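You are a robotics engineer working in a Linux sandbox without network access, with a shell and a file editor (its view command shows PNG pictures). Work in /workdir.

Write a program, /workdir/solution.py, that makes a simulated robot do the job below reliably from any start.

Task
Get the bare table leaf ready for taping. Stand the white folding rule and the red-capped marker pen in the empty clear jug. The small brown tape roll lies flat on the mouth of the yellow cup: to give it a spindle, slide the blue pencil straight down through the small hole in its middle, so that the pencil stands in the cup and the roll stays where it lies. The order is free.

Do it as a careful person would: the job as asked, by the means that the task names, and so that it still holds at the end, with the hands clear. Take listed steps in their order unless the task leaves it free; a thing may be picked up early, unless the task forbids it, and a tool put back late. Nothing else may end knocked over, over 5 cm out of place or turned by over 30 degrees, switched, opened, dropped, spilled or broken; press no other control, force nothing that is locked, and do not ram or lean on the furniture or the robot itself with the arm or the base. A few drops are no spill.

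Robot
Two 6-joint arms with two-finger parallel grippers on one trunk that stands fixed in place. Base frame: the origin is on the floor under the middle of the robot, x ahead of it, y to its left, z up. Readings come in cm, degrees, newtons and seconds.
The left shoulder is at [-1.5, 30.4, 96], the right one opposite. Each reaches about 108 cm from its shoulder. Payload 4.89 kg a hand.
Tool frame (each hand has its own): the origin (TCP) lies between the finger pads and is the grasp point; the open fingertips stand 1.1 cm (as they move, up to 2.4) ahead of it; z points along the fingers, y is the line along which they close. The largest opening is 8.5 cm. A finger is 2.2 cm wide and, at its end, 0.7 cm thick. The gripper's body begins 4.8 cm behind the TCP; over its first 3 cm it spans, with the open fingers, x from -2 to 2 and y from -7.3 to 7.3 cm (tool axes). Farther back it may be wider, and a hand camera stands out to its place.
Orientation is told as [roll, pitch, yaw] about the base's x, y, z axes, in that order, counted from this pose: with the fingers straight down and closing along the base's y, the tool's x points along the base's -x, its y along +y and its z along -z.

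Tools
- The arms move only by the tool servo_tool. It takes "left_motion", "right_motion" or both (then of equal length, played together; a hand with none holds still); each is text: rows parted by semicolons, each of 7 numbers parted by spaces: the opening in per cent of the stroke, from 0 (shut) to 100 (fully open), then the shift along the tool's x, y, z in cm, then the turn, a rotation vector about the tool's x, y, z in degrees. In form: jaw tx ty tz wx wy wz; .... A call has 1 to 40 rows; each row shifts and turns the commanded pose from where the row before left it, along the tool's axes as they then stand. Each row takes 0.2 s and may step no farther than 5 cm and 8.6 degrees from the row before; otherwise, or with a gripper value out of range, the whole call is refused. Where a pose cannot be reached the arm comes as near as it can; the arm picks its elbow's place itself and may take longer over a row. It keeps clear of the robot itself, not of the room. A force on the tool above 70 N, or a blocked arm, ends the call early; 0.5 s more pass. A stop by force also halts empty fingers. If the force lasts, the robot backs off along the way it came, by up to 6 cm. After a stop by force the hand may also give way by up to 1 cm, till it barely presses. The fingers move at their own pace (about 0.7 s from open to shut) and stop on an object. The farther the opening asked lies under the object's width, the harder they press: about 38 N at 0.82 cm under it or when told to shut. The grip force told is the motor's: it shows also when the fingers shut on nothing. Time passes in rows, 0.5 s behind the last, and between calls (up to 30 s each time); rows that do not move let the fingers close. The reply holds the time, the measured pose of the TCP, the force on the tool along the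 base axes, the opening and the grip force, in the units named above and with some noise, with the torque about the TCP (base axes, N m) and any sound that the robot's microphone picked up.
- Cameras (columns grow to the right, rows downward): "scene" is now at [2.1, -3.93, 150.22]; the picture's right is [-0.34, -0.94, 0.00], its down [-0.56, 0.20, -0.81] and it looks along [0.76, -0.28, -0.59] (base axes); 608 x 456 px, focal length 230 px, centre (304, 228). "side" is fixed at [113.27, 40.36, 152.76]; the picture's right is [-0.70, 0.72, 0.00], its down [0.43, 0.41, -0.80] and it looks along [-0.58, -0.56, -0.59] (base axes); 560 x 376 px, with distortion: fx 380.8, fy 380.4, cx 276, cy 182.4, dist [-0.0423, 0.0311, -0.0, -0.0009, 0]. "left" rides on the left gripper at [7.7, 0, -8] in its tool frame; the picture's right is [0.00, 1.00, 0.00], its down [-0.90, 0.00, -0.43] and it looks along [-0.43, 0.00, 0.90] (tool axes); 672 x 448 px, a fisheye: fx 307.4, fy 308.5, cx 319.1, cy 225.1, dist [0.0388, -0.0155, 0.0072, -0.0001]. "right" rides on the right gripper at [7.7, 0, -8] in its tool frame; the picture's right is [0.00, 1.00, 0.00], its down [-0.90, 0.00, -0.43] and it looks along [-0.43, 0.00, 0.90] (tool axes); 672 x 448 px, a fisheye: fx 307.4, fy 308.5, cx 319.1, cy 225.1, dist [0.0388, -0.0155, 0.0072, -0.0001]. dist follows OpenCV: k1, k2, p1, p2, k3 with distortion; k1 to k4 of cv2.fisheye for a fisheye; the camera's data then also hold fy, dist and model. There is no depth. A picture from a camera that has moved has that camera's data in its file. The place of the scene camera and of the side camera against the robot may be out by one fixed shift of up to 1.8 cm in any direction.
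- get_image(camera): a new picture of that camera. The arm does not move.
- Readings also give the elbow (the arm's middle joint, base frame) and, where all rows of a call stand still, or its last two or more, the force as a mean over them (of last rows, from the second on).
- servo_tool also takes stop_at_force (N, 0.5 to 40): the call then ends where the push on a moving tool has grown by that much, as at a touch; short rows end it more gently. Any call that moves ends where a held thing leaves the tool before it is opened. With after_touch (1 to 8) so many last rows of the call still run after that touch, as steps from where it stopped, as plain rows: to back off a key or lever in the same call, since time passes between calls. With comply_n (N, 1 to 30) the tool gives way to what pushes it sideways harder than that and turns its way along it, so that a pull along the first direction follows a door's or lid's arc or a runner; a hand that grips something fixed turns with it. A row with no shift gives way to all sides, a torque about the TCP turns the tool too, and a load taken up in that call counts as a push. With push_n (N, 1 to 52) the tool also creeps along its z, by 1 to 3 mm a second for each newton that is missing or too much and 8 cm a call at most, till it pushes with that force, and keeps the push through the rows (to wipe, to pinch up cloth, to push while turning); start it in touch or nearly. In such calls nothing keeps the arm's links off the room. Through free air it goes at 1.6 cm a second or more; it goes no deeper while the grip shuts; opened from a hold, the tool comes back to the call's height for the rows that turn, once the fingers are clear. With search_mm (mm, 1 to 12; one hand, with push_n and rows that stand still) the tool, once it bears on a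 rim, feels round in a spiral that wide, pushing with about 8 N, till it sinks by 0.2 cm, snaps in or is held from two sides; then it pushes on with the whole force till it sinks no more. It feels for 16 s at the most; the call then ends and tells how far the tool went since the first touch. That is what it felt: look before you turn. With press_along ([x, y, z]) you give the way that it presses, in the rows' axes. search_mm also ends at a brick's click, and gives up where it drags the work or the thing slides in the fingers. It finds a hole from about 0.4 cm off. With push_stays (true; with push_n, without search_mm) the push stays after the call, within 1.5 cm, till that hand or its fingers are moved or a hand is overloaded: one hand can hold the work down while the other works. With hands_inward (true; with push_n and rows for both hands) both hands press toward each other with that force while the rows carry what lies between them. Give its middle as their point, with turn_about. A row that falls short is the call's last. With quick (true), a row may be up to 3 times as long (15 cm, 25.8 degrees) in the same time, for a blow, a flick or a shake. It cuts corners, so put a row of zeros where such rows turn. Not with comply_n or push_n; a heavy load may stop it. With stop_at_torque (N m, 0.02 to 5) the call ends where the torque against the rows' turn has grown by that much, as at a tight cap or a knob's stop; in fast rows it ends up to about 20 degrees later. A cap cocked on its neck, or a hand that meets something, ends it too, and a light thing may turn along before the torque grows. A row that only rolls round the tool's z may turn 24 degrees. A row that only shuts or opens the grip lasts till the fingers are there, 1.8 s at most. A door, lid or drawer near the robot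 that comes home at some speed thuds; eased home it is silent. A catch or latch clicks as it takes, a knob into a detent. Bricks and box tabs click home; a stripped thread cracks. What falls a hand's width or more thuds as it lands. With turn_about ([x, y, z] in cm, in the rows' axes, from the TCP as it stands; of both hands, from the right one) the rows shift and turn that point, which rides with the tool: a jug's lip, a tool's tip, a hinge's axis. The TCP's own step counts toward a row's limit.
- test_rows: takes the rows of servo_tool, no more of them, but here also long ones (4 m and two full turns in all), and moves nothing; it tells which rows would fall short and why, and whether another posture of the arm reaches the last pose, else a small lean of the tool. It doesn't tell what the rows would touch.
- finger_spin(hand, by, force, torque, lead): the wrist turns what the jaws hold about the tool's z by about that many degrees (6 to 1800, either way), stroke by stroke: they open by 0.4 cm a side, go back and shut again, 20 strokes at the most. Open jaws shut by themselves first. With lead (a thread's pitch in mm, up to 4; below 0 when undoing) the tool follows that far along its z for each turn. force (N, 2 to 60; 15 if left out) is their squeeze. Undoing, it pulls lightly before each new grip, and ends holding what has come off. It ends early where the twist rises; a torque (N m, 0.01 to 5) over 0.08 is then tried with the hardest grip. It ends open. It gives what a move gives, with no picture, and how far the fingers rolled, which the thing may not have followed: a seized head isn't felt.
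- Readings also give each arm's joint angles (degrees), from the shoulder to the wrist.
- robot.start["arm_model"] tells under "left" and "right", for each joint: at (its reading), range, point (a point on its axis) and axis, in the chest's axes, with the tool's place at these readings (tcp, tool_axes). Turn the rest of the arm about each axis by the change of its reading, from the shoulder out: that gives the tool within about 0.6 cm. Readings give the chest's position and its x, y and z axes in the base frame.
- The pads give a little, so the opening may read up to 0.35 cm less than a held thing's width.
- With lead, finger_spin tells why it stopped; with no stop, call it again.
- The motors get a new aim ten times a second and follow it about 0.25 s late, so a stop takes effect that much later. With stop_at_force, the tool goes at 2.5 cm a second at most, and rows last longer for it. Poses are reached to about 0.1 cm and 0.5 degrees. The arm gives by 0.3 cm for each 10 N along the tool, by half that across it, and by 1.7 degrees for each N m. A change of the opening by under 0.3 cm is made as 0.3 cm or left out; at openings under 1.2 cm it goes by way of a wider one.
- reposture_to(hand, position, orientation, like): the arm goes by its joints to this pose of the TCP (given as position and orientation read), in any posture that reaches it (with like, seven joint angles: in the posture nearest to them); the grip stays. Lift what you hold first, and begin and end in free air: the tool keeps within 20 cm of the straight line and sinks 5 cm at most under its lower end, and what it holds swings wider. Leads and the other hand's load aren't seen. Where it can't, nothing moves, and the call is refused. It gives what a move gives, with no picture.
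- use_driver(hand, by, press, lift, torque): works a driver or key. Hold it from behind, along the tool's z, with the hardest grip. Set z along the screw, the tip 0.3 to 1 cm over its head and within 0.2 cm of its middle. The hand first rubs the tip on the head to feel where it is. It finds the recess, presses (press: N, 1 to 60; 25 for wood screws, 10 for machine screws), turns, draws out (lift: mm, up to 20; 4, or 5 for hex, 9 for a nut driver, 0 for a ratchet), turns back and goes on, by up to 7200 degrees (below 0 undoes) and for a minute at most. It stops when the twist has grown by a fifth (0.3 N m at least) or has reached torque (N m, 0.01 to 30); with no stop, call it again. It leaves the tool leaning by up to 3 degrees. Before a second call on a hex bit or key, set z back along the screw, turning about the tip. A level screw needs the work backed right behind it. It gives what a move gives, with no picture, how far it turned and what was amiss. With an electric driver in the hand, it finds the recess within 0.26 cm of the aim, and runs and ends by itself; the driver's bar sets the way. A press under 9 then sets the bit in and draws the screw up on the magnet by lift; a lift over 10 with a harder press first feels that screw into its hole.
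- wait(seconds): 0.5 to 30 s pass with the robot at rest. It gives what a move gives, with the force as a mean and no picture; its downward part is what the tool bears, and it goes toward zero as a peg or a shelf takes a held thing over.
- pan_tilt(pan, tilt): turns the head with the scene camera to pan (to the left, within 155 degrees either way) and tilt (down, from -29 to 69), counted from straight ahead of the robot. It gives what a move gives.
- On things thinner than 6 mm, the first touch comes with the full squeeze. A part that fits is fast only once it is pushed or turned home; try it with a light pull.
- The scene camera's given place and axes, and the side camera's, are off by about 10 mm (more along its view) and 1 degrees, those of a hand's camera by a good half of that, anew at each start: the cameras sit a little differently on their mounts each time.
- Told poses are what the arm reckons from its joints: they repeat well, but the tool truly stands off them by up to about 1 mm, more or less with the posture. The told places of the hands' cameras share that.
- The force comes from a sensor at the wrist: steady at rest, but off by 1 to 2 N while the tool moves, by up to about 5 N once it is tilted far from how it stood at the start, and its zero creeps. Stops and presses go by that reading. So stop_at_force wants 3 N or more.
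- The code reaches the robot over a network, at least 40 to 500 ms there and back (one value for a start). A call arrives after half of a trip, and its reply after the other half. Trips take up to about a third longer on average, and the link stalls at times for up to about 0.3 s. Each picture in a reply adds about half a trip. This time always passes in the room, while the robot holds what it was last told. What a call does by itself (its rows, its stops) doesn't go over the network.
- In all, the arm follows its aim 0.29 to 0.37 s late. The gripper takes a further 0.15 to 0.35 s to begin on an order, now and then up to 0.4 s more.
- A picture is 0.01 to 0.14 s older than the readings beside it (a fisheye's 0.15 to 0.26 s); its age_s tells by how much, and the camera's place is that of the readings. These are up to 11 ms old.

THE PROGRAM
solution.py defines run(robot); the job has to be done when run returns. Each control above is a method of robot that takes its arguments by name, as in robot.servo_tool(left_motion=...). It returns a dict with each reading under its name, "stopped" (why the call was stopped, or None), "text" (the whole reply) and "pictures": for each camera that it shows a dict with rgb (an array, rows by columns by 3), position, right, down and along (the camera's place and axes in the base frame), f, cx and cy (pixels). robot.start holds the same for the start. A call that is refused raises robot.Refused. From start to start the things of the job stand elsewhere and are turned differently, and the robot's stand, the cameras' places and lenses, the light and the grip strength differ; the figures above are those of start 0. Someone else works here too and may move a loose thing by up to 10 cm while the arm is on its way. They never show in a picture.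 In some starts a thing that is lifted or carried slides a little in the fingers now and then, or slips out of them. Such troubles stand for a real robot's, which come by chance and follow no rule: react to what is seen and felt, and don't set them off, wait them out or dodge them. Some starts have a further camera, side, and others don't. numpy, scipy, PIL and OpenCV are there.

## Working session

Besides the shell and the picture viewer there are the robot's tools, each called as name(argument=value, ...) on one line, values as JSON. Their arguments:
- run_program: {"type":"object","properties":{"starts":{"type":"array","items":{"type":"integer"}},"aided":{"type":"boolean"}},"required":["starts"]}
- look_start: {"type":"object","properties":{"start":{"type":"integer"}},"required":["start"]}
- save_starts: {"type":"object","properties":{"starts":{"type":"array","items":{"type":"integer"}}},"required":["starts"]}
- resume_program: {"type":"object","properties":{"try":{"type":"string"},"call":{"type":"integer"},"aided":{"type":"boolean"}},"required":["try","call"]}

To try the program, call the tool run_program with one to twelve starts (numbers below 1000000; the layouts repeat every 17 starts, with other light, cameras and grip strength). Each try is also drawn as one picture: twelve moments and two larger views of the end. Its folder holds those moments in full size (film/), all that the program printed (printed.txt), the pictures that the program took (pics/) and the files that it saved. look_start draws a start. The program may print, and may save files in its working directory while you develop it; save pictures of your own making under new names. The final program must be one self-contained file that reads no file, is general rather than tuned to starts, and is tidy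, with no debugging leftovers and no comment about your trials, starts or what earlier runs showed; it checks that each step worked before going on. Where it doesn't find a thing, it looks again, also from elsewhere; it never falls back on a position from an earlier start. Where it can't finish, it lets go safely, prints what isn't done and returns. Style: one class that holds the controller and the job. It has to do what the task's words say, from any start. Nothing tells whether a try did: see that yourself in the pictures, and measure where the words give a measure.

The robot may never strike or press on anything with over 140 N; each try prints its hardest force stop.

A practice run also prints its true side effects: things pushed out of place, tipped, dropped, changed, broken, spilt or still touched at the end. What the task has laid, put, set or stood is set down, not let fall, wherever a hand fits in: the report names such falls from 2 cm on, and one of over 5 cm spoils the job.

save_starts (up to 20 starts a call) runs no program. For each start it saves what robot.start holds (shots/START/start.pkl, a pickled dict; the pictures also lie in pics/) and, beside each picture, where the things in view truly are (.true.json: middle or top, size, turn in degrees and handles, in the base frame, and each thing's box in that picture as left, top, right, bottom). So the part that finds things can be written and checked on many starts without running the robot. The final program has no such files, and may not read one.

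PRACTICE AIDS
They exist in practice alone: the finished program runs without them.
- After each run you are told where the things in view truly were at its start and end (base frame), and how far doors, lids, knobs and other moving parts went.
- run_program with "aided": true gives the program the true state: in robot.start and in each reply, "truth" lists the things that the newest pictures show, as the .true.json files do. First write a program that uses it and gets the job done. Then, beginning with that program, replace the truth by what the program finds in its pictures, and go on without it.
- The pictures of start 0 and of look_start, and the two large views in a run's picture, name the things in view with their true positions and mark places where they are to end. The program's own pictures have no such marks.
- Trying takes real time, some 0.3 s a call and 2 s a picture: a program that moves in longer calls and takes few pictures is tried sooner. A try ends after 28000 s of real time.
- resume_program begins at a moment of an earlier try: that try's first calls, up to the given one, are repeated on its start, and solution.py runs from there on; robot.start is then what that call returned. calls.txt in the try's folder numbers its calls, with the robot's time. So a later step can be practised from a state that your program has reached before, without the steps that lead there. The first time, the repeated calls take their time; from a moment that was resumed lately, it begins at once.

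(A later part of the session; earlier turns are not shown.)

```bash
cd /workdir; cat src/f_find.py src/g_plan.py
```

```text
    # ------------------------------------------------------------------ finding things

    @staticmethod
    def area_round(point, reach):
        return point[0] - reach, point[0] + reach, point[1] - reach, point[1] + reach

    @staticmethod
    def top_view(views, plane):
        """The log colours of a level plane: the middle one of what the views show at each point."""
        layers = []
        for view in views:
            colours, free = sample(view, project(view, plane))
            free &= unit(view.told_at - plane)[..., 2] > 0.62
            if free.any():
                layers.append(np.where(free[..., None], colours - np.median(colours[free], 0), np.inf))
        layers = np.sort(layers + [np.full(plane.shape, np.inf)], 0)
        count = np.isfinite(layers).sum(0, keepdims=True)
        middle = np.take_along_axis(layers, np.maximum(count - 1, 0) // 2, 0) + np.take_along_axis(layers, count // 2, 0)
        return np.where(count > 0, middle / 2, 0)[0].astype(np.float32)

    def rod_guesses(self, name, views, area):
        """Places (x, y, bearing) where a stripe of the rod's colours and length lies on the table."""
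        rod, step = RODS[name], 0.3
        plane = grid(*area, step, self.top + rod.height / 2)
        image = blur(self.top_view(views, plane), 0.7)
        best, bearings = np.full(plane.shape[:2], -9.0), np.zeros(plane.shape[:2])
        cells = np.stack(np.meshgrid(*map(np.arange, plane.shape[1::-1])), -1).astype(np.float32)

        def shifted(values, by):
            return cv2.remap(values, cells + np.float32(by[1::-1] / step), None, cv2.INTER_LINEAR)

        def mean_along(values, a, b, along):
            return np.mean([shifted(values, at * along) for at in np.linspace(a, b, int(b - a) + 2)], 0)

        shades = [image @ np.float32(telling(colour)) for colour in rod.colours]
        for angle in np.arange(0, 180, 4.0):
            along, side = heading(angle), heading(angle + 90) * (rod.height / 2 + 0.9)
            stripes = [np.tanh(shade - np.maximum(shifted(shade, side), shifted(shade, -side))) for shade in shades]
            for way in (1, -1) if rod.round else (1,):
                score = sum(mean_along(stripe, a + 0.3, b - 0.3, way * along) * (b - a)
                            for stripe, a, b in zip(stripes, rod.marks, rod.marks[1:]))
                for stripe, at in ((stripes[0], rod.marks[0] - 2.5), (stripes[-1], rod.marks[-1] + 2.5)):
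                    score -= rod.length / 3 * np.maximum(mean_along(stripe, at - 1.5, at + 1.5, way * along), 0)
                bearings[score > best] = bearing(way * along)
                best = np.maximum(best, score)
        return [(*plane[i, j, :2], bearings[i, j]) for i, j in peaks(best, 4, 10 / step)]

    def lying(self, name, place, flat=False):
        """A rod that lies at place (x, y, bearing); flat: on its wide face."""
        shape, along = RODS[name], heading(place[..., 2])
        return rod_pose(place * (X + Y) + (self.top + (shape.width if flat else shape.height) / 2) * Z,
                        along, np.broadcast_to(Z, along.shape) if flat else np.cross(Z, along))

    @staticmethod
    def nearest(views, point):
        """The few views that show a point from closest by."""
        showing = [view for view in views if sample(view, project(view, point))[1]]
        return sorted(showing or views, key=lambda view: np.linalg.norm(view.told_at - point))[:5]

    def find_lying(self, name, views, area):
        """The best match for a rod that lies on the table, and its quality."""
        fits, guesses = [], self.rod_guesses(name, views, area)
        if name in self.things:
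            guesses.append((*self.things[name].at[:2], bearing(self.things[name].along)))
        for guess in guesses:
            for flat, swing in ((False, 0), (False, 180) if RODS[name].round else (True, 0)):
                place, grade = best_fit(lambda view, p: rod_match(view, name, self.lying(name, p, flat)),
                                        self.nearest(views, np.append(guess[:2], self.top)),
                                        np.add(guess, (0, 0, swing)), (0.6, 0.6, 2.0))
                fits.append((self.lying(name, place, flat), grade))
        return max(fits, key=lambda fit: fit[1])

    def find_vessel(self, name, views, area):
        """The best match for the jug or the cup, and its quality."""
        match, step = jug_match if name == "jug" else cup_match, 0.5
        plane = grid(*area, step, self.top)
        scores = np.zeros(plane.shape[:2])
        for view in views:
            near = np.linalg.norm((plane - view.told_at)[..., :2], axis=-1) < (26 if len(views) > 5 else 60)
            if near.any():
                scores[near] += match(view, plane[near])[0].sum(-1)
        place, grade = max((best_fit(lambda view, p: match(view, p @ [X, Y] + self.top * Z), self.nearest(views, plane[cell]),
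                                     plane[cell][:2], (0.4, 0.4)) for cell in peaks(scores, 4, 2 / step)), key=lambda fit: fit[1])
        vessel = SimpleNamespace(at=np.append(place, self.top))
        if name == "jug":
            views, bearings = self.nearest(views, vessel.at), np.arange(0, 360, 4.0)
            scores = sum(match(view, np.tile(vessel.at, (len(bearings), 1)), bearings)[0].sum(-1) for view in views)
            place, grade = best_fit(lambda view, p: match(view, p * (X + Y) + self.top * Z, p[:, 2]), views,
                                    [*place, bearings[scores.argmax()]], (0.2, 0.2, 3))
            vessel.at[:2], vessel.handle = place[:2], place[2]
        return vessel, grade

    def best_match(self, name, views, area):
        """The pose of a thing on the table that these views show within an area, or None."""
        thing, grade = (self.find_lying if name in RODS else self.find_vessel)(name, views, area)
        return thing if grade >= LEAST_MATCH[name] else None

    def find(self, name, views, area=TABLE_AREA):
        """Look for a thing on the table in these views; note its pose if it is there, else the likeliest place."""
        thing, grade = (self.find_lying if name in RODS else self.find_vessel)(name, views, area)
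        if grade >= LEAST_MATCH[name]:
            self.things[name] = thing
            self.hints.pop(name, None)
        else:
            self.hints[name] = thing.at
        return grade >= LEAST_MATCH[name]

    def still_there(self, name, views, within=1.0):
        """Whether these views show a thing as it was last seen; if so, its pose is refined."""
        last = self.things[name]
        thing = self.best_match(name, views, self.area_round(last.at, 24 if name in RODS else 12))
        if thing is None or np.linalg.norm(thing.at - last.at) > within:
            return False
        if name in RODS:
            if not RODS[name].round:
                thing.along = thing.along * np.sign(dot(thing.along, last.along))
            if dot(thing.along, last.along) < 0.995 or self.thickness(name, thing) != self.thickness(name, last):
                return False
            last.along, last.across = thing.along, thing.across
        last.at = thing.at
        return True

    def see_vessel(self, name, view):
        """Whether a picture from low down shows a vessel in its place; None where it does not tell.

        From there the roll's core is hidden, so the cup is told by its yellow.
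        """
        foot = self.things[name].at
        if name == "jug":
            jug = self.best_match(name, [view], self.area_round(foot, 12))
            return jug and bool(np.linalg.norm(jug.at - foot) < 2.0)
        side = unit(np.cross(Z, foot - view.told_at))
        points = foot + np.array([2.0, 4.5])[:, None, None] * Z + np.array([-2.0, 2.0, -4.6, 4.6])[:, None] * side
        colours, free = sample(view, project(view, points))
        yellow = colours @ telling(YELLOW)
        return bool(yellow[:, :2].min() - yellow[:, 2:].max() > 0.3) if free.all() else None

    def see_pencil_in_roll(self, views):
        """Whether the pencil's pink end shows in the roll's hole: an empty one is dark in either red or blue."""
        middle, out = self.things["cup"].at + ROLL.top * Z, heading(np.arange(0, 360, 20.0))
        lightest = []
        for view in views:
            hole = sample(view, project(view, middle + np.multiply.outer((0.1, 0.3, 0.5, 0.7), out)))[0]
            lightest.append((hole - typical(view, middle + 2.5 * out))[..., ::2].min(-1).max())
        return np.median(lightest) > -0.9

    def find_standing(self, name, views):
        """Look for the marker or the rule inside the jug, and note its pose if it stands there.

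        The outline gives the pose; the red of the cap or the white of the rule's upper end proves it.
        """
        jug, shape = self.things["jug"], RODS[name]

        def posed(p, end):
            """p: the foot's place and the slope, each in x and y, and the bearing of the width."""
            up = unit(p[..., 2:4] @ [X, Y] + Z)
            foot = jug.at + p[..., :2] @ [X, Y] + (JUG.floor + 0.3) * Z
            return rod_pose(foot + up * shape.length / 2, end * up, unit(np.cross(heading(p[..., 4] + 90), up)))

        feet = [(x, y) for x in np.arange(-4, 4.1, 0.8) for y in np.arange(-4, 4.1, 0.8) if np.hypot(x, y) < 4.2]
        tops = np.vstack([far * heading(np.arange(0, 360, 50 / far))[:, :2] for far in (4.7, 3.6, 2.4, 1.0)])
        rise = lambda run: np.sqrt(shape.length ** 2 - run @ run) if shape.length < JUG.height else JUG.height
        tried = np.array([(*foot, *(top - foot) / rise(top - foot), np.degrees(np.arctan2(top[1], top[0])))
                          for foot in feet for top in tops])
        table = jug.at + np.multiply.outer((8, 10, 12), heading(np.arange(0, 360, 10.0))).reshape(-1, 3)
        head, fits = np.array((3.0, 4.0, 5.0, 6.0) if shape.round else (11.6,))[:, None], []
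        for end in (1, -1) if shape.round else (1,):
            match = lambda view, p: rod_match(view, name, posed(p, end))
            scores = sum(match(view, tried)[0].sum(-1) for view in views)
            for start in tried[np.argsort(-scores)[:3 if shape.round else 6]]:
                p, grade = best_fit(match, views, start, (0.4, 0.4, 0.03, 0.03, 30), 200)
                rod = posed(p, end)
                colours = [typical(view, rod.at + head * rod.along) - typical(view, table) for view in views]
                proof = (np.median if shape.round else np.min)(colours @ telling(shape.colours[-1]))
                if np.hypot(*p[:2]) < JUG.foot and proof > 0.6:
                    fits.append((rod, grade))
        if fits:
            self.things[name] = max(fits, key=lambda fit: fit[1])[0]
        return bool(fits)

    def find_held(self, view):
        """The pose of the held pencil or marker in the tool frame, by its outline, and the match's quality."""
        name, rod = self.held.name, self.held.rod
        match = lambda view, p: rod_match(view, name, in_base(slid(rod, p), *view.tool), held=True)
        p, grade = best_fit(match, [view], np.zeros(5), (0.6, 0.1, 3, 0.12, 0.4), 300,
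                            lambda p: np.log1p((p[:, :3] / (0.3, 0.1, 1.5)) ** 2) @ (0.7, 3, 0.7))
        return slid(rod, p), grade

    def find_held_rule(self, view):
        """The pose of the held rule in the tool frame, by its print as compared with the first picture of this grip."""
        if self.held.first is None:
            self.held.first = self.held.rod, rule_print(view, self.held.rod, 0.0)
        (rod, pattern), reach, fits = self.held.first, 4.0, []
        for swing in np.arange(-60, 20, 0.5):
            for shift in (-0.6, -0.3, 0, 0.3, 0.6):
                p = np.array([0, shift, swing, 0, 0])
                scores = cv2.matchTemplate(rule_print(view, slid(rod, p), reach), pattern, cv2.TM_CCOEFF_NORMED)[:, 0]
                p[0] = (scores.argmax() * PRINT_STEP - reach) * np.sign(dot(rod.at, rod.along))
                fits.append((scores.max() - np.abs(p[:3]) @ (0.03, 0.1, 0.003), p))
        grade, p = max(fits, key=lambda fit: fit[0])
        return slid(rod, p), grade

    # ------------------------------------------------------------------ planning

    @staticmethod
    def thickness(name, rod):
        """What the fingers span when they take a lying rod."""
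        return RODS[name].height if np.abs(rod.across[..., 2]).max() > 0.7 else RODS[name].width

    def grasp_pose(self, name, rod, grip):
        """The tool's pose that takes a lying rod, grip.inset from its tail (grip.end -1) or head (1)."""
        shape, way = RODS[name], -grip.end * rod.along
        cos, sin = np.cos(np.radians(grip.tilt)), np.sin(np.radians(grip.tilt))
        x, z = cos * way + sin * Z, sin * way - cos * Z
        corner = rod.at * (X + Y) + way * (grip.inset - shape.length / 2) + (self.top + shape.hover) * Z
        position = corner + PAD_HALF_WIDTH * x - fingertip(self.thickness(name, rod)) * z
        return position, np.stack([x, np.cross(z, x), z], -1)

    def rate(self, hand, positions, axes, opening, least, ample, **options):
        """Marks (0 to 1.5) for ways (option, step) by the room and the joint travel that they leave; -9 below least."""
        joints = self.inverse(hand, positions, np.broadcast_to(axes[..., None, :, :], positions.shape + (3,)))
        joints[np.isnan(joints).any((-1, -2)) | np.any(np.abs(np.diff(joints, axis=-2)) > 60, (-1, -2))] = np.nan
        room = self.room(hand, joints, opening, at_table=True, parked=True, **options).min(-1)
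        limits = self.arms[hand].limits
        spare = np.nan_to_num(np.minimum(joints - limits[:, 0], limits[:, 1] - joints).min((-1, -2)))
        return np.where(room >= least, np.minimum(room / ample, 1) + np.minimum(spare / 40, 0.5), -9.0)

    def rate_grasp(self, name, rod, grip, height, least):
        """rate for taking a lying rod and lifting it to a height."""
        position, axes = self.grasp_pose(name, rod, grip)
        return self.rate(grip.hand, position[..., None, :] + np.arange(0, height, 2.5)[:, None] * Z, axes,
                         self.thickness(name, rod) + JAW_PLAY, least, 2.6, without=(name,))

    def can_approach(self, name, rod, grip):
        """Whether the hand has a clear way from home to above its grasp."""
        position, axes = self.grasp_pose(name, rod, grip)
        ends = self.inverse(grip.hand, np.array([self.home(grip.hand), position + HOVER * Z]), np.array([FINGERS_DOWN, axes]))
        return bool(self.route(grip.hand, *ends, self.thickness(name, rod) + JAW_PLAY + 0.2, parked=True))

    @staticmethod
    def free_end(name, hold):
        """The far end of a held rod and the way to it, in the tool frame."""
        way = hold.along * np.sign(dot(hold.at, hold.along))
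        return hold.at + way * RODS[name].length / 2, way

    def stand_options(self, hand, name, hold):
        """Ways to stand a held rod in its vessel, best first.

        Each has the tool's axes and its places with the rod above the mouth and down in the vessel.
        """
        shape = RODS[name]
        if name == "pencil":
            leans = [(0, 0, 0)]
        else:
            sides = (150, 180, 210) if shape.round else (90, 180, 270)
            leans = [(side, lean, out) for side in sides for lean in (5, 10, 15) for out in (3.8, 3.2)]
        side, lean, out, spin = np.array([(*lean, spin) for lean in leans for spin in range(0, 360, 15)], float).T
        tip, way = self.free_end(name, hold)
        back, toward = unit(np.cross(way, Y)) * -1, heading(spin + side)
        upright = np.stack([np.broadcast_to(-Z, toward.shape), heading(spin), heading(spin - 90)], -1)
        axes = turn(np.cross(Z, toward), lean) @ upright @ np.array([way, back, np.cross(way, back)])
        if name == "pencil":
            corner = np.array([PAD_HALF_WIDTH, 0, fingertip(shape.width)])
            foot = self.things["cup"].at + (ROLL.top + ROLL_GAP - max(dot(tip - corner, way), 0)) * Z
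            mouth, spared = ROLL.top + 1.2, ("cup", name)
        else:
            rise = np.minimum(shape.length * np.cos(np.radians(lean)), JUG.height - JUG.floor)
            foot = self.things["jug"].at + JUG.floor * Z + toward * (out - rise * np.tan(np.radians(lean)))[:, None]
            mouth, spared = JUG.height + 2.5, (name,)
        down = foot - axes @ tip
        above = down + (self.top + mouth - foot[..., 2:]) * Z
        options = dict(opening=self.thickness_held(name, hold) + 1.4, load=rod_balls(name, hold))
        entry = self.rate(hand, np.stack([down, (down + above) / 2, above], 1), axes, least=0.25, ample=1.0, without=spared, **options)
        approach = self.rate(hand, np.stack([above + Z, above + 3 * Z], 1), axes, least=0.8, ample=2.0, without=(name,), **options)
        leave = self.rate(hand, np.stack([down - far * axes[..., 2] for far in (3, BACK_OFF)], 1), axes,
                          options["opening"], least=0.4, ample=1.0, without=(name,))
        marks = np.min([entry, approach, leave], 0) + 0.2 * (out - 3.8 * (out > 0)) - 0.01 * np.abs(lean - 10 * (out > 0))
        marks -= 0.15 * (not shape.round) * (np.abs(dot(axes @ hold.across, toward)) < 0.7)
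        return [SimpleNamespace(mark=marks[k], axes=axes[k], above=above[k], down=down[k])
                for k in np.argsort(-marks) if marks[k] > -1]

    @staticmethod
    def thickness_held(name, hold):
        return RODS[name].width if abs(hold.across[1]) > 0.7 else RODS[name].height

    def standing_grips(self, name, rod):
        """The grips with which the rod could be stood in its vessel, each with a mark for that."""
        grips = []
        for hand in SIDE:
            for rank, tilt in enumerate(RODS[name].tilts):
                grip = SimpleNamespace(hand=hand, end=-1, tilt=tilt, inset=RODS[name].overhang)
                stands = self.stand_options(hand, name, in_tool(rod, *self.grasp_pose(name, rod, grip)))
                if stands:
                    grip.mark = stands[min(4, len(stands) - 1)].mark - 0.3 * (len(stands) < 5) - 0.1 * rank
                    grips += [grip] if name == "pencil" else [grip, SimpleNamespace(**{**vars(grip), "end": 1})]
        return grips

    def mistrust(self, name, grip):
        """A mark off for each time that a grip of this kind has led to a setback."""
        return 0.5 * self.failed.count((name, grip.hand, grip.end, grip.inset))

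    def free_places(self, name, rod):
        """Places (x, y, bearing) where a rod could lie clear of all else: many near this pose, then a few far off."""
        spots = self.surface[np.argsort(np.linalg.norm(self.surface - rod.at, axis=1))]
        goals = [rod.at, *spots[np.unique(np.geomspace(4, len(spots), 48).astype(int)) - 1]]
        places = np.array([(*goal[:2], bearing(rod.along) + 30 * k) for goal in goals for k in sorted(range(-5, 7), key=abs)])
        balls = rod_balls(name, self.lying(name, places, flat=True))
        return places[(self.thing_gaps(balls, (name,)).min(-1) > 3.5) & self.on_table(balls[:, [2, -3], :3]).all(-1)]

    def lift_off(self, name, rod, grip):
        """TCP positions and axes that raise a gripped rod, first drawing it out from under what is over it; or None."""
        position, axes = self.grasp_pose(name, rod, grip)
        load, opening = rod_balls(name, in_tool(rod, position, axes)), self.thickness(name, rod)
        for draw in (0, 4, 8, 12):
            low = position + 0.5 * Z + np.linspace(0, draw, 7)[:, None] * grip.end * rod.along
            way = np.vstack([low, low[-1] + np.linspace(0, LIFT - 0.5, 5)[:, None] * Z])
            facing = np.broadcast_to(axes, (len(way), 3, 3))
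            room = self.room(grip.hand, self.inverse(grip.hand, way, facing), opening, load, (name,), True, True)
            if room[-1] > 1.2 and room.min() > min(room[0] - 0.3, 0.8):
                return way, facing
        return None

    def can_carry(self, name, rod, grip, laid):
        """Whether the hand has a clear way on which to take a rod to where it shall be laid."""
        start, (goal, axes) = self.lift_off(name, rod, grip), self.grasp_pose(name, laid, grip)
        ends = self.inverse(grip.hand, np.array([start[0][-1], goal + LIFT * Z]), np.array([start[1][-1], axes]))
        return bool(self.route(grip.hand, *ends, self.thickness(name, rod), without=(name,), parked=True,
                               load=rod_balls(name, in_tool(laid, goal, axes))))

    def choose_move(self, name, grips):
        """A grip for a lying rod, and a pose to lay it in with that, from which one of these grips can take it.

        Where there is no such pose, the rod is brought nearer to the robot and to its vessel.
        """
        rod, shape = self.things[name], RODS[name]
        flat, places = self.thickness(name, rod) > shape.width, self.free_places(name, rod)
        laid = self.lying(name, places, flat)
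        nearer = -1.0 - 0.05 * (np.abs(places[:, 0] - HANDY) + np.abs(places[:, 1] - self.things[VESSEL[name]].at[1]) / 2)
        after = np.max([nearer] + [self.rate_grasp(name, laid, grip, CLEAR, 1.8) + grip.mark for grip in grips], 0)
        after -= 0.02 * np.linalg.norm(laid.at - rod.at, axis=-1) + 0.05 * np.arccos(np.clip(laid.along @ rod.along, -1, 1))
        middle = shape.length / 2 - PAD_HALF_WIDTH
        for tilts, insets in (((0, 25, 50), (middle, 2.2)), ((12, 37, 45, 54), (middle, middle - 2, 1.0, 0.2))):
            moves = []
            for hand, end, tilt, inset in product(SIDE, (-1, 1), tilts, insets):
                grip = SimpleNamespace(hand=hand, end=end, tilt=tilt, inset=inset)
                mark = self.rate_grasp(name, rod, grip, HOVER + 1, 0.3)
                if mark > 0 and self.lift_off(name, rod, grip):
                    marks = np.minimum(mark, self.rate_grasp(name, laid, grip, HOVER + 1, 1.0))
                    off = 0.004 * tilt + 0.3 * (inset < 3) + self.mistrust(name, grip)
                    moves += [(marks[k] + after[k] - off, grip, k) for k in np.argsort(-marks - after)[:3] if marks[k] > 0]
            for _, grip, k in sorted(moves, key=lambda move: -move[0])[:24]:
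                place = self.lying(name, places[k], flat)
                if self.can_carry(name, rod, grip, place) and self.can_approach(name, rod, grip):
                    return grip, place
        raise Setback(f"no hand can take the {name} where it lies")

    def choose_grasp(self, name):
        """The best grip for a lying rod, and where the rod has to be laid with it first, if anywhere."""
        rod = self.things[name]
        grips = self.standing_grips(name, rod)
        marks = [self.rate_grasp(name, rod, grip, CLEAR, 1.4) + grip.mark - self.mistrust(name, grip) for grip in grips]
        lifted = rod_balls(name, rod) + np.arange(0, CLEAR, 2.0)[:, None, None] * np.append(Z, 0)
        if self.thing_gaps(lifted, (name,)).min() > 0.8:
            for grip in (grips[k] for k in np.argsort(marks)[::-1] if marks[k] > 0):
                if self.can_approach(name, rod, grip):
                    return grip, None
        return self.choose_move(name, grips)
```

```bash
cd /workdir; cat src/h_handle.py src/z_run.py; cat dev/tail.py
```

```text
    # ------------------------------------------------------------------ looking round

    def go_home(self, hand):
        position, axes = self.pose(hand)
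        if np.linalg.norm(position - self.home(hand)) > 2 or np.trace(axes @ FINGERS_DOWN) < 2.9:
            self.travel(hand, self.home(hand), FINGERS_DOWN)

    def look_from(self, hand, poses):
        """A list with the picture from the first of these poses that the hand can go to; empty if there is none."""
        if self.carries(OTHER[hand]):
            return []
        self.go_home(OTHER[hand])
        if not self.carries(hand):
            self.jaws[hand] = STROKE
        for position, axes in poses:
            goal = self.inverse(hand, position, axes)
            if self.room(hand, goal, self.jaws[hand], self.load(hand)) > 2 and self.way_to(hand, goal):
                self.travel(hand, position, axes)
                return [self.look(hand)]
        return []

    def viewpoints(self, point, yaw):
        """Poses at this yaw from which a hand's camera looks down on a place; a held rod is kept beside it."""
        ahead, aside = heading(yaw), heading(yaw + 90) * np.sign(dot(heading(yaw + 90), np.median(self.surface, 0) - point))
        for side, pitch, back in ((1, 0, 0), (1, 18, 0), (-1, 0, 0), (-1, 18, 0), (1, 36, 9), (-1, 36, 9)):
            axes, shift = tool_axes(0, -pitch, yaw), 32 * Z - 5 * ahead
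            if self.held:
                shift = 11 * side * aside + (CLEAR - dot(axes[2], self.free_end(self.held.name, self.held.rod)[0])) * Z
            yield point * (X + Y) + self.top * Z + shift - back * ahead, axes

    def look_down_on(self, point, yaws=ROUND_YAWS, count=2):
        """Up to count pictures of a place on the table, with the hand at these yaws."""
        hand, views = self.held.hand if self.held else "left" if point[1] > 0 else "right", []
        for yaw in yaws:
            if len(views) < count:
                views += self.look_from(hand, self.viewpoints(point, yaw))
        return views

    def survey(self):
        """Look over the whole table with both hands, each time from a little elsewhere, and find what is on it."""
        shift, self.surveys = 3 * heading(130.0 * self.surveys) * (self.surveys > 0), self.surveys + 1
        views = [view for hand, s in SIDE.items() for position, angles in SURVEY
                 for view in self.look_from(hand, [(np.multiply(position, (1, -s, 1)) + shift,
                                                    tool_axes(*np.multiply(angles, (-s, 1, -s))))])]
        if self.surface is None and not self.calibrate(views):
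            raise Setback("the hand cameras could not be calibrated")
        for name in ("jug", "cup", *RODS):
            if name not in self.done:
                self.find(name, views)

    def confirm(self, name, views):
        """Whether a thing has stayed in its place. If these views do not show it there, further ones settle where it is."""
        if views and self.still_there(name, views):
            return True
        last = self.things[name].at
        views = self.look_down_on(last) + views
        if views and self.still_there(name, views):
            return True
        if not (views and self.find(name, views, self.area_round(last, 26 if name in RODS else 15))):
            raise self.lose(name, "is not where it was")
        for rod in self.done:
            if VESSEL[rod] == name == "jug" and not self.find_standing(rod, views):
                self.things[rod].at = self.things[rod].at + self.things[name].at - last
        return False

    def lose(self, name, how):
        """Forget a thing's pose, and give the setback that tells of it."""
        self.hints[name] = self.things.pop(name).at
        return Setback(f"the {name} {how}")

    def locate(self, name):
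        """Find a thing that is missing: at the likeliest place, in its vessel, or anywhere on the table."""
        if name in self.hints:
            point = self.hints.pop(name)
            views = self.look_down_on(point)
            if views and self.find(name, views, self.area_round(point, 26 if name in RODS else 15)):
                return
        if not (VESSEL.get(name) in self.things and self.in_place(name)):
            self.survey()
        if name not in self.things.keys() | self.done:
            raise Setback(f"the {name} is nowhere to be seen")

    # ------------------------------------------------------------------ handling

    def lower(self, hand, position, axes, feel=0.0, force=5.0):
        """Go down to a pose, the last stretch creeping to feel beyond it; tells how far short a touch ended it."""
        way = unit(position - self.pose(hand)[0])
        stopped = self.follow(hand, position - feel * way, axes, 0.5, stop_at_force=force)
        if feel and not stopped:
            stopped = self.follow(hand, position + feel * way, axes, 0.07, stop_at_force=3.0)
        return dot(position - self.pose(hand)[0], way), stopped

    def rise(self, hand, height):
        """Go straight up to this height above the table, or as far as the arm can."""
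        position, axes = self.pose(hand)
        steps = position + np.arange(0.5, self.top + height - position[2], 0.5)[:, None] * Z
        joints = self.inverse(hand, steps, np.broadcast_to(axes, (len(steps), 3, 3)))
        steps = steps[np.isfinite(joints.sum(-1).cumsum())]
        if len(steps):
            self.glide(hand, steps[-1], axes, 1.5)

    def hover_over(self, name, grip):
        """Bring the open fingers to just above their grasp."""
        opening = self.thickness(name, self.things[name]) + JAW_PLAY
        self.go_home(OTHER[grip.hand])
        if self.jaws[grip.hand] != opening:
            self.set_jaws(grip.hand, opening)
        position, axes = self.grasp_pose(name, self.things[name], grip)
        self.travel(grip.hand, position + HOVER * Z, axes)

    def take(self, name, grip):
        """Grasp a lying rod; False if it no longer lies as planned."""
        hand, shape, thickness = grip.hand, RODS[name], self.thickness(name, self.things[name])
        self.hover_over(name, grip)
        view = self.look(hand)
        near = [vessel for vessel in ("jug", "cup") if np.linalg.norm(self.things[vessel].at - view.tool[0]) < 30]
        doubtful = [vessel for vessel in near if self.see_vessel(vessel, view) is False]
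        if not (self.confirm(name, [view]) and all(self.confirm(vessel, []) for vessel in doubtful)):
            return False
        self.hover_over(name, grip)
        position, axes = self.grasp_pose(name, self.things[name], grip)
        self.glide(hand, position + (shape.height + 1) * Z, axes, 1.5)
        short, touched = self.lower(hand, position, axes, feel=0.5 * (shape.hover < 0.15))
        if short > 0.6:
            raise self.lose(name, "could not be reached: the fingers met something")
        if shape.hover < 0.15:
            self.glide(hand, position + (short + shape.hover if touched else 0) * Z, axes)
        self.set_jaws(hand, 0.0)
        if abs(self.opening(hand) - thickness) > 0.45:
            raise self.lose(name, "is not between the fingers")
        hold = in_tool(self.things[name], *self.pose(hand))
        self.held = SimpleNamespace(hand=hand, name=name, grip=grip, taken=self.things.pop(name), first=None, blocked=[],
                                    rod=rod_pose(hold.at * (X + Z), unit(hold.along * (X + Z)), hold.across))
        self.look(hand)
        return True

    def grip_lost(self):
        return self.opening(self.held.hand) < RODS[self.held.name].width - 0.5

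    def check_hold(self, view):
        """Note how the rod sits in the fingers in this picture."""
        if self.grip_lost():
            raise Setback(f"the {self.held.name} has slipped out")
        by_print = self.held.name == "rule"
        rod, grade = self.find_held_rule(view) if by_print else self.find_held(view)
        if grade >= LEAST_MATCH["print" if by_print else "held"]:
            self.held.rod = rod

    def let_go(self):
        """Open the fingers and draw them back."""
        held, self.held = self.held, None
        position, axes = self.pose(held.hand)
        self.things[held.name] = in_base(held.rod, position, axes)
        self.set_jaws(held.hand, self.opening(held.hand) + 1.6)
        self.glide(held.hand, position - BACK_OFF * axes[:, 2], axes, 0.8)

    def over(self, place):
        """The hand's pose from which the held rod is lowered to lie in place; higher if the rod hangs down."""
        position, axes = self.grasp_pose(self.held.name, place, self.held.grip)
        sag = self.top - placed(self.load(self.held.hand), position, axes)[:, 2].min()
        return position + (LIFT + max(sag, 0)) * Z, axes

    def lay(self, place):
        """Set the held rod down on the table, in this pose."""
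        hand, name = self.held.hand, self.held.name
        self.travel(hand, *self.over(place))
        self.lower(hand, *self.grasp_pose(name, place, self.held.grip), feel=0.3)
        if self.grip_lost():
            raise Setback(f"the {name} has slipped out")
        self.let_go()
        rod = self.things[name]
        self.things[name] = self.lying(name, np.append(rod.at[:2], bearing(rod.along)), abs(rod.across[2]) > 0.7)

    def put_back(self):
        """Lay the held rod on the table again, as near as may be to where it was taken."""
        name, grip, taken = self.held.name, self.held.grip, self.held.taken
        if np.linalg.norm(in_base(self.held.rod, *self.pose(grip.hand)).at - taken.at) < 0.5:
            return self.let_go()
        flat, places = self.thickness(name, taken) > RODS[name].width, self.free_places(name, taken)
        for place in places[self.rate_grasp(name, self.lying(name, places, flat), grip, HOVER, 1.0) > 0][:30]:
            if self.way_to(grip.hand, self.inverse(grip.hand, *self.over(self.lying(name, place, flat)))):
                return self.lay(self.lying(name, place, flat))
        self.rise(grip.hand, self.pose(grip.hand)[0][2] - self.top + 5)
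        raise Setback(f"there is no way to put the {name} back")

    def pick(self, name):
        """Take a rod by an end, first laying it better where that is needed."""
        for _ in range(6):
            grip, place = self.choose_grasp(name)
            self.chosen = name, grip.hand, grip.end, grip.inset
            if self.take(name, grip):
                if place is None:
                    self.rise(grip.hand, CLEAR)
                    self.look(grip.hand)
                    return
                way = self.lift_off(name, self.held.taken, grip)
                if way is None:
                    raise Setback(f"the {name} cannot be raised")
                self.glide(grip.hand, *way, 1.2)
                self.lay(place)
        raise Setback(f"the {name} could not be taken")

    def near_stands(self, reluctance):
        """The best ways to stand the held rod, with marks off for turning a joint far and for ways that were blocked."""
        hand = self.held.hand
        options = self.stand_options(hand, self.held.name, self.held.rod)
        if not options:
            raise Setback(f"there is no way to stand the {self.held.name} as it is held")
        for option in options:
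            option.joints = self.inverse(hand, option.above, option.axes)
            option.mark -= reluctance * np.abs(option.joints - self.joints(hand)).max()
            option.mark -= sum(np.linalg.norm(option.down - place) < 2.0 for place in self.held.blocked)
        return sorted(options, key=lambda option: -option.mark)[:12]

    def line_up(self, sure):
        """Bring the held rod over its vessel by sight; returns the pose to lower it to, or None if the vessel is gone."""
        hand, name = self.held.hand, self.held.name
        vessel = self.things[VESSEL[name]]
        for reluctance in (0.002, 0.02, 0.02, 0.02, 0.02):
            option = next((option for option in self.near_stands(reluctance) if self.way_to(hand, option.joints)), None)
            if option is None:
                break
            self.travel(hand, option.above, option.axes)
            tip, place = self.free_end(name, self.held.rod)[0], vessel.at
            view = self.look(hand)
            if (name == "pencil" or name == "marker" and not sure) and not self.still_there(VESSEL[name], [view]):
                return None
            off = option.axes @ (self.free_end(name, self.held.rod)[0] - tip) - (vessel.at - place)
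            if np.linalg.norm(off[:2]) < (0.15 if name == "pencil" else 0.6):
                return option.down - off * (X + Y), option.axes
        raise Setback(f"the {name} could not be lined up")

    def stand(self):
        """Carry the held rod to its vessel, lower it in and let go."""
        hand, name = self.held.hand, self.held.name
        vessel = VESSEL[name]
        for again in range(5):
            yaw = bearing(-self.near_stands(0.001)[0].axes[:, 0])
            views = self.look_down_on(self.things[vessel].at, yaw * np.array([1, 0.7, 0.3, 0]), 1)
            sure = bool(views) and self.confirm(vessel, views) and again > 0
            down = self.line_up(sure)
            if down is not None:
                above = self.pose(hand)
                short, _ = self.lower(hand, *down, feel=0.0 if name == "pencil" else 0.6, force=3.5)
                view = self.look(hand)
                if short < 1.6 and (sure or self.see_vessel(vessel, view) is not False):
                    return self.let_go()
                if short >= 1.6 and vessel == "jug":
                    self.held.blocked.append(down[0])
                self.glide(hand, *above, 1.0)
        raise Setback(f"the {name} would not go into the {vessel}")

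    # ------------------------------------------------------------------ the job

    def in_place(self, name):
        """Look from above whether a rod stands in its vessel."""
        vessel = VESSEL[name]
        views = self.look_down_on(self.things[vessel].at, count=3)
        if not self.confirm(vessel, views):
            views = self.look_down_on(self.things[vessel].at, count=3)
        if not views:
            raise Setback(f"no hand can look into the {vessel}")
        if self.see_pencil_in_roll(views) if name == "pencil" else self.find_standing(name, views):
            self.done.add(name)
            if name == "pencil":
                self.things.pop(name, None)
        return name in self.done

    def clear_hands(self):
        """Put back what is still held, and raise the open hands."""
        if self.held and not self.grip_lost():
            self.put_back()
        if self.held:
            self.hints[self.held.name] = in_base(self.held.rod, *self.pose(self.held.hand)).at
            self.held = None
        for hand in SIDE:
            if self.jaws[hand] == 0:
                self.set_jaws(hand, min(self.opening(hand) + JAW_PLAY, STROKE))
            self.rise(hand, CLEAR)

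    def put_in(self, name):
        """One attempt to get a rod from wherever it is into its vessel."""
        self.clear_hands()
        for thing in ("jug", "cup", name):
            if thing not in self.things:
                self.locate(thing)
        if name in self.done:
            return
        self.pick(name)
        self.stand()
        if not self.in_place(name):
            raise self.lose(name, f"does not show in the {VESSEL[name]}")

    def attempt(self, step, *arguments):
        """Run a step; tells whether it went through."""
        try:
            step(*arguments)
            return True
        except (Setback, self.robot.Refused) as setback:
            print(f"Setback: {setback}.")
            if not (self.held and self.grip_lost()):
                self.failed.append(self.chosen)
            self.chosen = None
            return False

    def run(self):
        for name in [*RODS] * 2:             # what cannot be done at first may be easier once the rest is out of the way
            most_surveys = self.surveys + 2
            for _ in range(ATTEMPTS):
                if name not in self.done and self.surveys < most_surveys:
                    self.attempt(self.put_in, name)
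        any(self.attempt(self.clear_hands) for _ in range(3))
        for hand in SIDE:
            self.attempt(self.go_home, hand)
        for name in RODS.keys() - self.done:
            print(f"Not done: the {name} does not stand in the {VESSEL[name]}.")


def run(robot):
    LeafJob(robot).run()


import pickle, functools, traceback
def run(robot):
    L=open('log.txt','w'); rec=[]; last={}; notes=[]
    TN={'marker pen':'marker','folding rule':'rule','pencil':'pencil','measuring jug':'jug','wetting cup':'cup','small tape roll':'roll'}
    np.set_printoptions(precision=2,suppress=True,linewidth=200)
    def say(*a): print('%6.1f'%job.state['clock'],*a,file=L,flush=True)
    class Spy:
        start=robot.start; Refused=robot.Refused
        def __getattr__(s,k):
            def call(**kw):
                r=getattr(robot,k)(**kw); last['n']=last.get('n',0)+1
                if k=='get_image':
                    last['pic']=r['pictures'][kw['camera']]; last['truth']=r.get('truth')
                    for t in r.get('truth') or []:
                        n=TN.get(t['name'])
                        if n is None: continue
                        if job.held and job.held.name==n:
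                            p,R=job.pose(job.held.hand); c=(np.array(t['centre'])-p)@R
                            o=last.get('in'+n)
                            if o is not None and np.linalg.norm(c-o)>0.45: say(f'   SLID [{last["n"]}]',n,o,'->',c); notes.append(f'slid {n} {np.linalg.norm(c-o):.1f}')
                            last['in'+n]=c; last.pop(n,None); continue
                        last.pop('in'+n,None); o=last.get(n)
                        d=0 if o is None else np.linalg.norm(np.subtract(o,t['centre']))
                        if o is None and last['n']>40 or d>0.25: say(f'   TRUTH [{last["n"]}]',n,o,'->',t['centre'],t.get('yaw'),t.get('tilt'))
                        if d>1.5 and n not in job.done: notes.append(f'moved {n} {d:.1f}')
                        last[n]=t['centre']
                elif r.get('stopped'):
                    st=r['stopped']; say('   STOP',st[:24] if 'as much as was asked' in st else st[:200],[r[h+'_contact_force'] for h in SIDE if h+'_motion' in kw])
                snd=[l for l in r['text'].split('\n') if 'sound' in l.lower() or 'heard' in l.lower()]
                if snd: say(f'   SOUND [{last["n"]}]',snd)
                return r
            return call
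    job=LeafJob(Spy())
    def short(v):
        if isinstance(v,SimpleNamespace): return 'view' if hasattr(v,'colours') else '{'+' '.join(f'{k}={short(x)}' for k,x in vars(v).items() if k in('at','along','handle','hand','end','tilt','inset'))+'}'
        if isinstance(v,(list,tuple)): return '%d views'%len(v) if len(v) and hasattr(v[0],'colours') else '('+', '.join(map(short,v))+')'
        if isinstance(v,(float,np.floating)): return '%.2f'%v
        if isinstance(v,np.ndarray): return 'M' if v.ndim>1 else '['+' '.join('%.2f'%x for x in v)+']'
        return str(v)[:12]
    def wrap(k):
        f=getattr(job,k)
        def g(*a,**kw):
            n=last.get('n',0); before=pickle.loads(pickle.dumps(dict(held=job.held,things=job.things)))
            if k=='check_hold': a[0].index=len([e for e in rec if e['kind']=='look'])
            try: r=f(*a,**kw)
            except Setback as e: say(f'[{n}]',k,short(a),'SETBACK',e); raise
            if k=='check_hold': return r
            if k=='look':
                r.index=len([e for e in rec if e['kind']=='look'])
                rec.append(dict(kind='look',pic=last['pic'],truth=last['truth'],view={q:w for q,w in vars(r).items() if q not in('colours','free','rays')},free=np.packbits(r.free),opening=job.opening(a[0]),top=job.top,call=last['n'],**before))
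            elif k.startswith('find') or k.startswith('see') or k=='still_there':
                vs=[x for x in a if hasattr(x,'colours')]+[y for x in a if isinstance(x,list) for y in x]
                rec.append(dict(kind=k,args=[x for x in a if not hasattr(x,'colours') and not isinstance(x,list)],views=[v.index for v in vs],result=pickle.loads(pickle.dumps(r)),top=job.top,**before))
                if k!='still_there' or not r: say(f'[{n}]',k,*[x for x in a if isinstance(x,str)],'survey' if len(vs)>7 else [v.index for v in vs],'=',short(r))
            else: say(f'[{n}]',k,short(a),'=',short(r),*([job.opening(a[0])] if a and isinstance(a[0],str) and a[0] in SIDE else []))
            return r
        setattr(job,k,g)
    for k in dir(job):
        if k in ('look','check_hold','calibrate','choose_grasp','take','lower','let_go','lay','line_up','confirm','locate','still_there','put_in','nudge') or k.startswith('find_') or k.startswith('see_'): wrap(k)
    import builtins; said=[]
    globals()['print']=lambda *a,**k: builtins.print(*a,**k) if k else said.append('slip' if 'left the tool' in str(a[0]) else str(a[0])[-300:])
    try: job.run()
    except Exception: say(traceback.format_exc()); print(traceback.format_exc()[-300:])
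    say('END calls',last['n'],sorted(job.done))
    if notes or said: builtins.print('; '.join([f'{x} x{said.count(x)}' for x in dict.fromkeys(said)]+notes))
    pickle.dump(rec,open('rec.pkl','wb'))
```

```bash
cd /workdir/dev; cat t23.py; cat ed.py; cat kin.py | head -120; cat par.sh; nproc
```

```text
from kin import *
import textwrap
exec(textwrap.dedent(open('/tmp/push.py').read())); LeafJob.choose_push=choose_push
for s,n,things,surf in pickle.load(open('stuck.pkl','rb')):
    j=blank(s); j.things=things; j.surface=surf; out=[]
    for k in range(5):
        try: j.choose_grasp(n); out.append('OK'); break
        except Setback: pass
        r=j.choose_push(n)
        if r is None: out.append('none'); break
        h,ax,path=r; rod=j.things[n]; L=RODS[n].length; tip=path[4]+fingertip(0)*ax[:,2]; way=unit(path[4]-path[2])
        arm=rod.along*np.sign(dot(tip-rod.at,rod.along)); far=np.linalg.norm(path[4]-path[2])-1.5; pivot=rod.at-.3*L*arm; sw=unit((.8*L-2.5)*arm+far*way)
        j.things[n]=j.lying(n,np.append((pivot+.3*L*sw)[:2],bearing(sw*np.sign(dot(arm,rod.along))))); out.append(f'{h[0]}{np.degrees(np.arccos(-ax[2,2])):.0f}/{far:.0f}')
    print(s,n,*out)
def sub(f,a,b,c=1):
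    f='/workdir/'+f; s=open(f).read(); assert s.count(a)>=1,(f,a); open(f,'w').write(s.replace(a,b) if c==0 else s.replace(a,b,c))
"""Kinematic dry run of the job: perfect sight, no physics."""
from off import *
import copy, core, traceback
class Fake:
    class Refused(Exception): pass
    def __init__(s,st): s.start=st
    def wait(s,seconds): return s.j.state
    def servo_tool(s,left_motion=None,right_motion=None,**k):
        j=s.j; h='left' if left_motion else 'right'; p,R=j.pose(h); op=j.opening(h); stop=None; j.calls+=1
        rows=[list(map(float,r.split())) for r in (left_motion or right_motion).split(';')]; assert len(rows)<=40
        for r in rows:
            assert np.linalg.norm(r[1:4])<=5 and np.linalg.norm(r[4:])<=8.6,r
            p2=p+R@r[1:4]; R2=R@Rotation.from_rotvec(r[4:],degrees=True).as_matrix()
            lim=j.arms[h].limits.copy(); j.arms[h].limits=lim+[-2,2]; q=j.inverse(h,p2,R2)
            if np.isnan(q).any(): j.arms[h].limits=lim; j.events.append('IK'); stop='ik'; break
            p,R=p2,R2; op=r[0]/100*STROKE; j.t+=0.2
            if j.hold is None and op==0:
                for n in RODS:
                    t=j.T.get(n)
                    if t is not None and n not in j.stood and ball_gaps(np.array([[*p+R@[0,0,1.9],0.]]),rod_balls(n,t))[0]<1.3: j.hold=(h,n,in_tool(j.T.pop(n),p,R),j.thickness(n,t)); break
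            if j.hold and j.hold[0]==h:
                _,n,hold,w=j.hold; rod=in_base(hold,p,R)
                if op>w:
                    j.hold=None
                    if abs(rod.along[2])>.7:
                        if np.linalg.norm((rod.at-j.T[VESSEL[n]].at)[:2])<(5 if n!='pencil' else .6): j.stood.add(n); j.T[n]=rod
                        else: j.events.append('MISS'); j.drop(n,rod)
                        if n=='pencil' and n in j.stood: del j.T[n]
                    else: j.T[n]=rod
                elif rod.at[2]>88 and np.linalg.norm(r[1:])>0 and j.rng.random()<j.slip and j.slips<2: j.slips+=1; j.hold=None; j.drop(n,rod); stop='left the tool'; op=0
                else: op=w
            setstate(j,h,p,R,op); j.arms[h].limits=lim
            keep=j.things; j.things={k:v for k,v in j.T.items() if k in('jug','cup')}
            b=j.body(h,q,op); g=j.thing_gaps(b).min(); j.things=keep
            if g<0 and 'HIT' not in j.events[-1:]: j.events.append('HIT')
            if stop: break
        j.state['stopped']=stop; return j.state
class Dry(LeafJob):
    def drop(j,n,rod):
        while True:
            at=rod.at[:2]+j.rng.normal(0,7,2); t=j.lying(n,np.array([*at,j.rng.uniform(0,360)]),n=='rule' and j.rng.random()<.7)
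            if j.free(n,t,0.1) and j.box[0]<at[0]<j.box[1]+j.beyond and j.box[2]<at[1]<j.box[3]: j.T[n]=t; j.events.append(f'drop {n[0]}({at[0]:.0f},{at[1]:.0f},{bearing(t.along):.0f})'); return
    def free(j,n,t,gap):
        keep=j.things; j.things=j.T
        b=rod_balls(n,t) if n in RODS else np.array([[*t.at+z*Z,6. if n=='jug' else 4.9] for z in (2,8,14)]+([[*t.at+8*Z+8*heading(np.float64(t.handle)),2.5]] if n=='jug' else []))
        g=j.thing_gaps(b,(n,)+(('marker','rule') if n=='jug' and j.stood-{'pencil'} else ())).min(); j.things=keep; return g>gap
    def look(j,hand):
        j.looks+=1
        if j.carries(hand) and j.grip_lost(): raise Setback('slipped')
        return SimpleNamespace(at=j.pose(hand)[0],tool=j.pose(hand))
    def calibrate(j,v): P=grid(j.box[0],j.box[1]+.1,j.box[2]-3,j.box[3]+3,3.7,82.).reshape(-1,3); j.surface=P+j.rng.normal(0,.6,P.shape)*(X+Y); j.ends=(j.box[2]-8,j.box[3]+8); return True
    def find_lying(j,n,v,a):
        t=j.T.get(n)
        if t is not None and n not in j.stood and a[0]<t.at[0]<a[1] and a[2]<t.at[1]<a[3]: return copy.deepcopy(t),1.
        return SimpleNamespace(at=np.array([70,10,82.])),0.
    find_vessel=find_lying
    def find_standing(j,n,v):
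        if n in j.stood: j.things[n]=copy.deepcopy(j.T[n])
        return n in j.stood
    def see_vessel(j,n,v): return j.still_there(n,[v],2.5)
    def see_pencil_in_roll(j,v): return 'pencil' in j.stood
    def choose_grasp(j,n):
        t=time.time()
        try: g,p=super().choose_grasp(n)
        finally: j.plan=max(j.plan,time.time()-t)
        j.events.append(f'{n[0]}:{g.hand[0]}{g.tilt}'+('' if p is None else f'>{np.linalg.norm(p.at-j.things[n].at):.0f}')); return g,p
def dry(s,seed=0,slip=0.,shuffle=0.,beyond=0):
    st=pickle.load(open(f'/workdir/shots/{s%17}/start.pkl','rb')); r=Fake(st); j=Dry(r); r.j=j; j.state=dict(st,stopped=None)
    j.rng=np.random.default_rng(1000*seed+s); j.T=truth(s); j.hold=None; j.stood=set(); j.events=[]; j.calls=j.looks=j.slips=0; j.t=j.plan=0; j.slip=slip; j.beyond=beyond
    for n in RODS: j.T[n].across=np.cross(Z,j.T[n].along)
    P=np.array([t.at for t in j.T.values()]); cx=(P[:,0].min()+P[:,0].max())/2; cy=(P[:,1].min()+P[:,1].max())/2
    j.box=(cx-15,cx+15,min(cy-55,P[:,1].min()-2),max(cy+55,P[:,1].max()+2))
    for n,t in j.T.items():
        for _ in range(200 if shuffle and j.rng.random()<shuffle else 0):
            u=copy.deepcopy(t); u.at=u.at+j.rng.uniform(3,10)*heading(np.float64(j.rng.uniform(0,360)))
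            if n in RODS: u.along=heading(bearing(u.along)+j.rng.uniform(-40,40)); u.across=np.cross(Z,u.along)
            if j.free(n,u,1.0) and j.box[0]+(n not in RODS)*2<u.at[0]<j.box[1]-(n not in RODS)*2: vars(t).update(vars(u)); break
    said=[]; core.print=lambda m: said.append(m)
    try: j.run()
    except Exception: said.append(traceback.format_exc()[-160:].replace('\n',' '))
    bad=[f'{x[9:70]} x{said.count(x)}' if x.startswith('Setb') else x for x in dict.fromkeys(said) if 'left the tool' not in x and 'Not done' not in x]
    return j,bad
if __name__=='__main__':
    seeds,slip,shuffle,beyond=eval(os.environ.get('K','[0],0,0,0')); quiet=os.environ.get('Q')
    for s in map(int,sys.argv[1:]):
        for seed in seeds:
            j,bad=dry(s,seed,slip,shuffle,beyond); ok=len(j.stood)==3
            if not quiet or not ok or bad or 'HIT' in j.events or 'IK' in j.events: print(s,seed,'ok' if ok else 'FAIL',f'{j.t:.0f}s plan {j.plan:.0f}s',' '.join(dict.fromkeys(j.events)),*bad,flush=True)
export OMP_NUM_THREADS=1 OPENBLAS_NUM_THREADS=1; python3 $1 0 1 2 3 4 5 6 7 8 > /tmp/o1 2>&1 & sleep 2; python3 $1 9 10 11 12 13 14 15 16 > /tmp/o2 2>&1; wait; cat /tmp/o1 /tmp/o2
2
```

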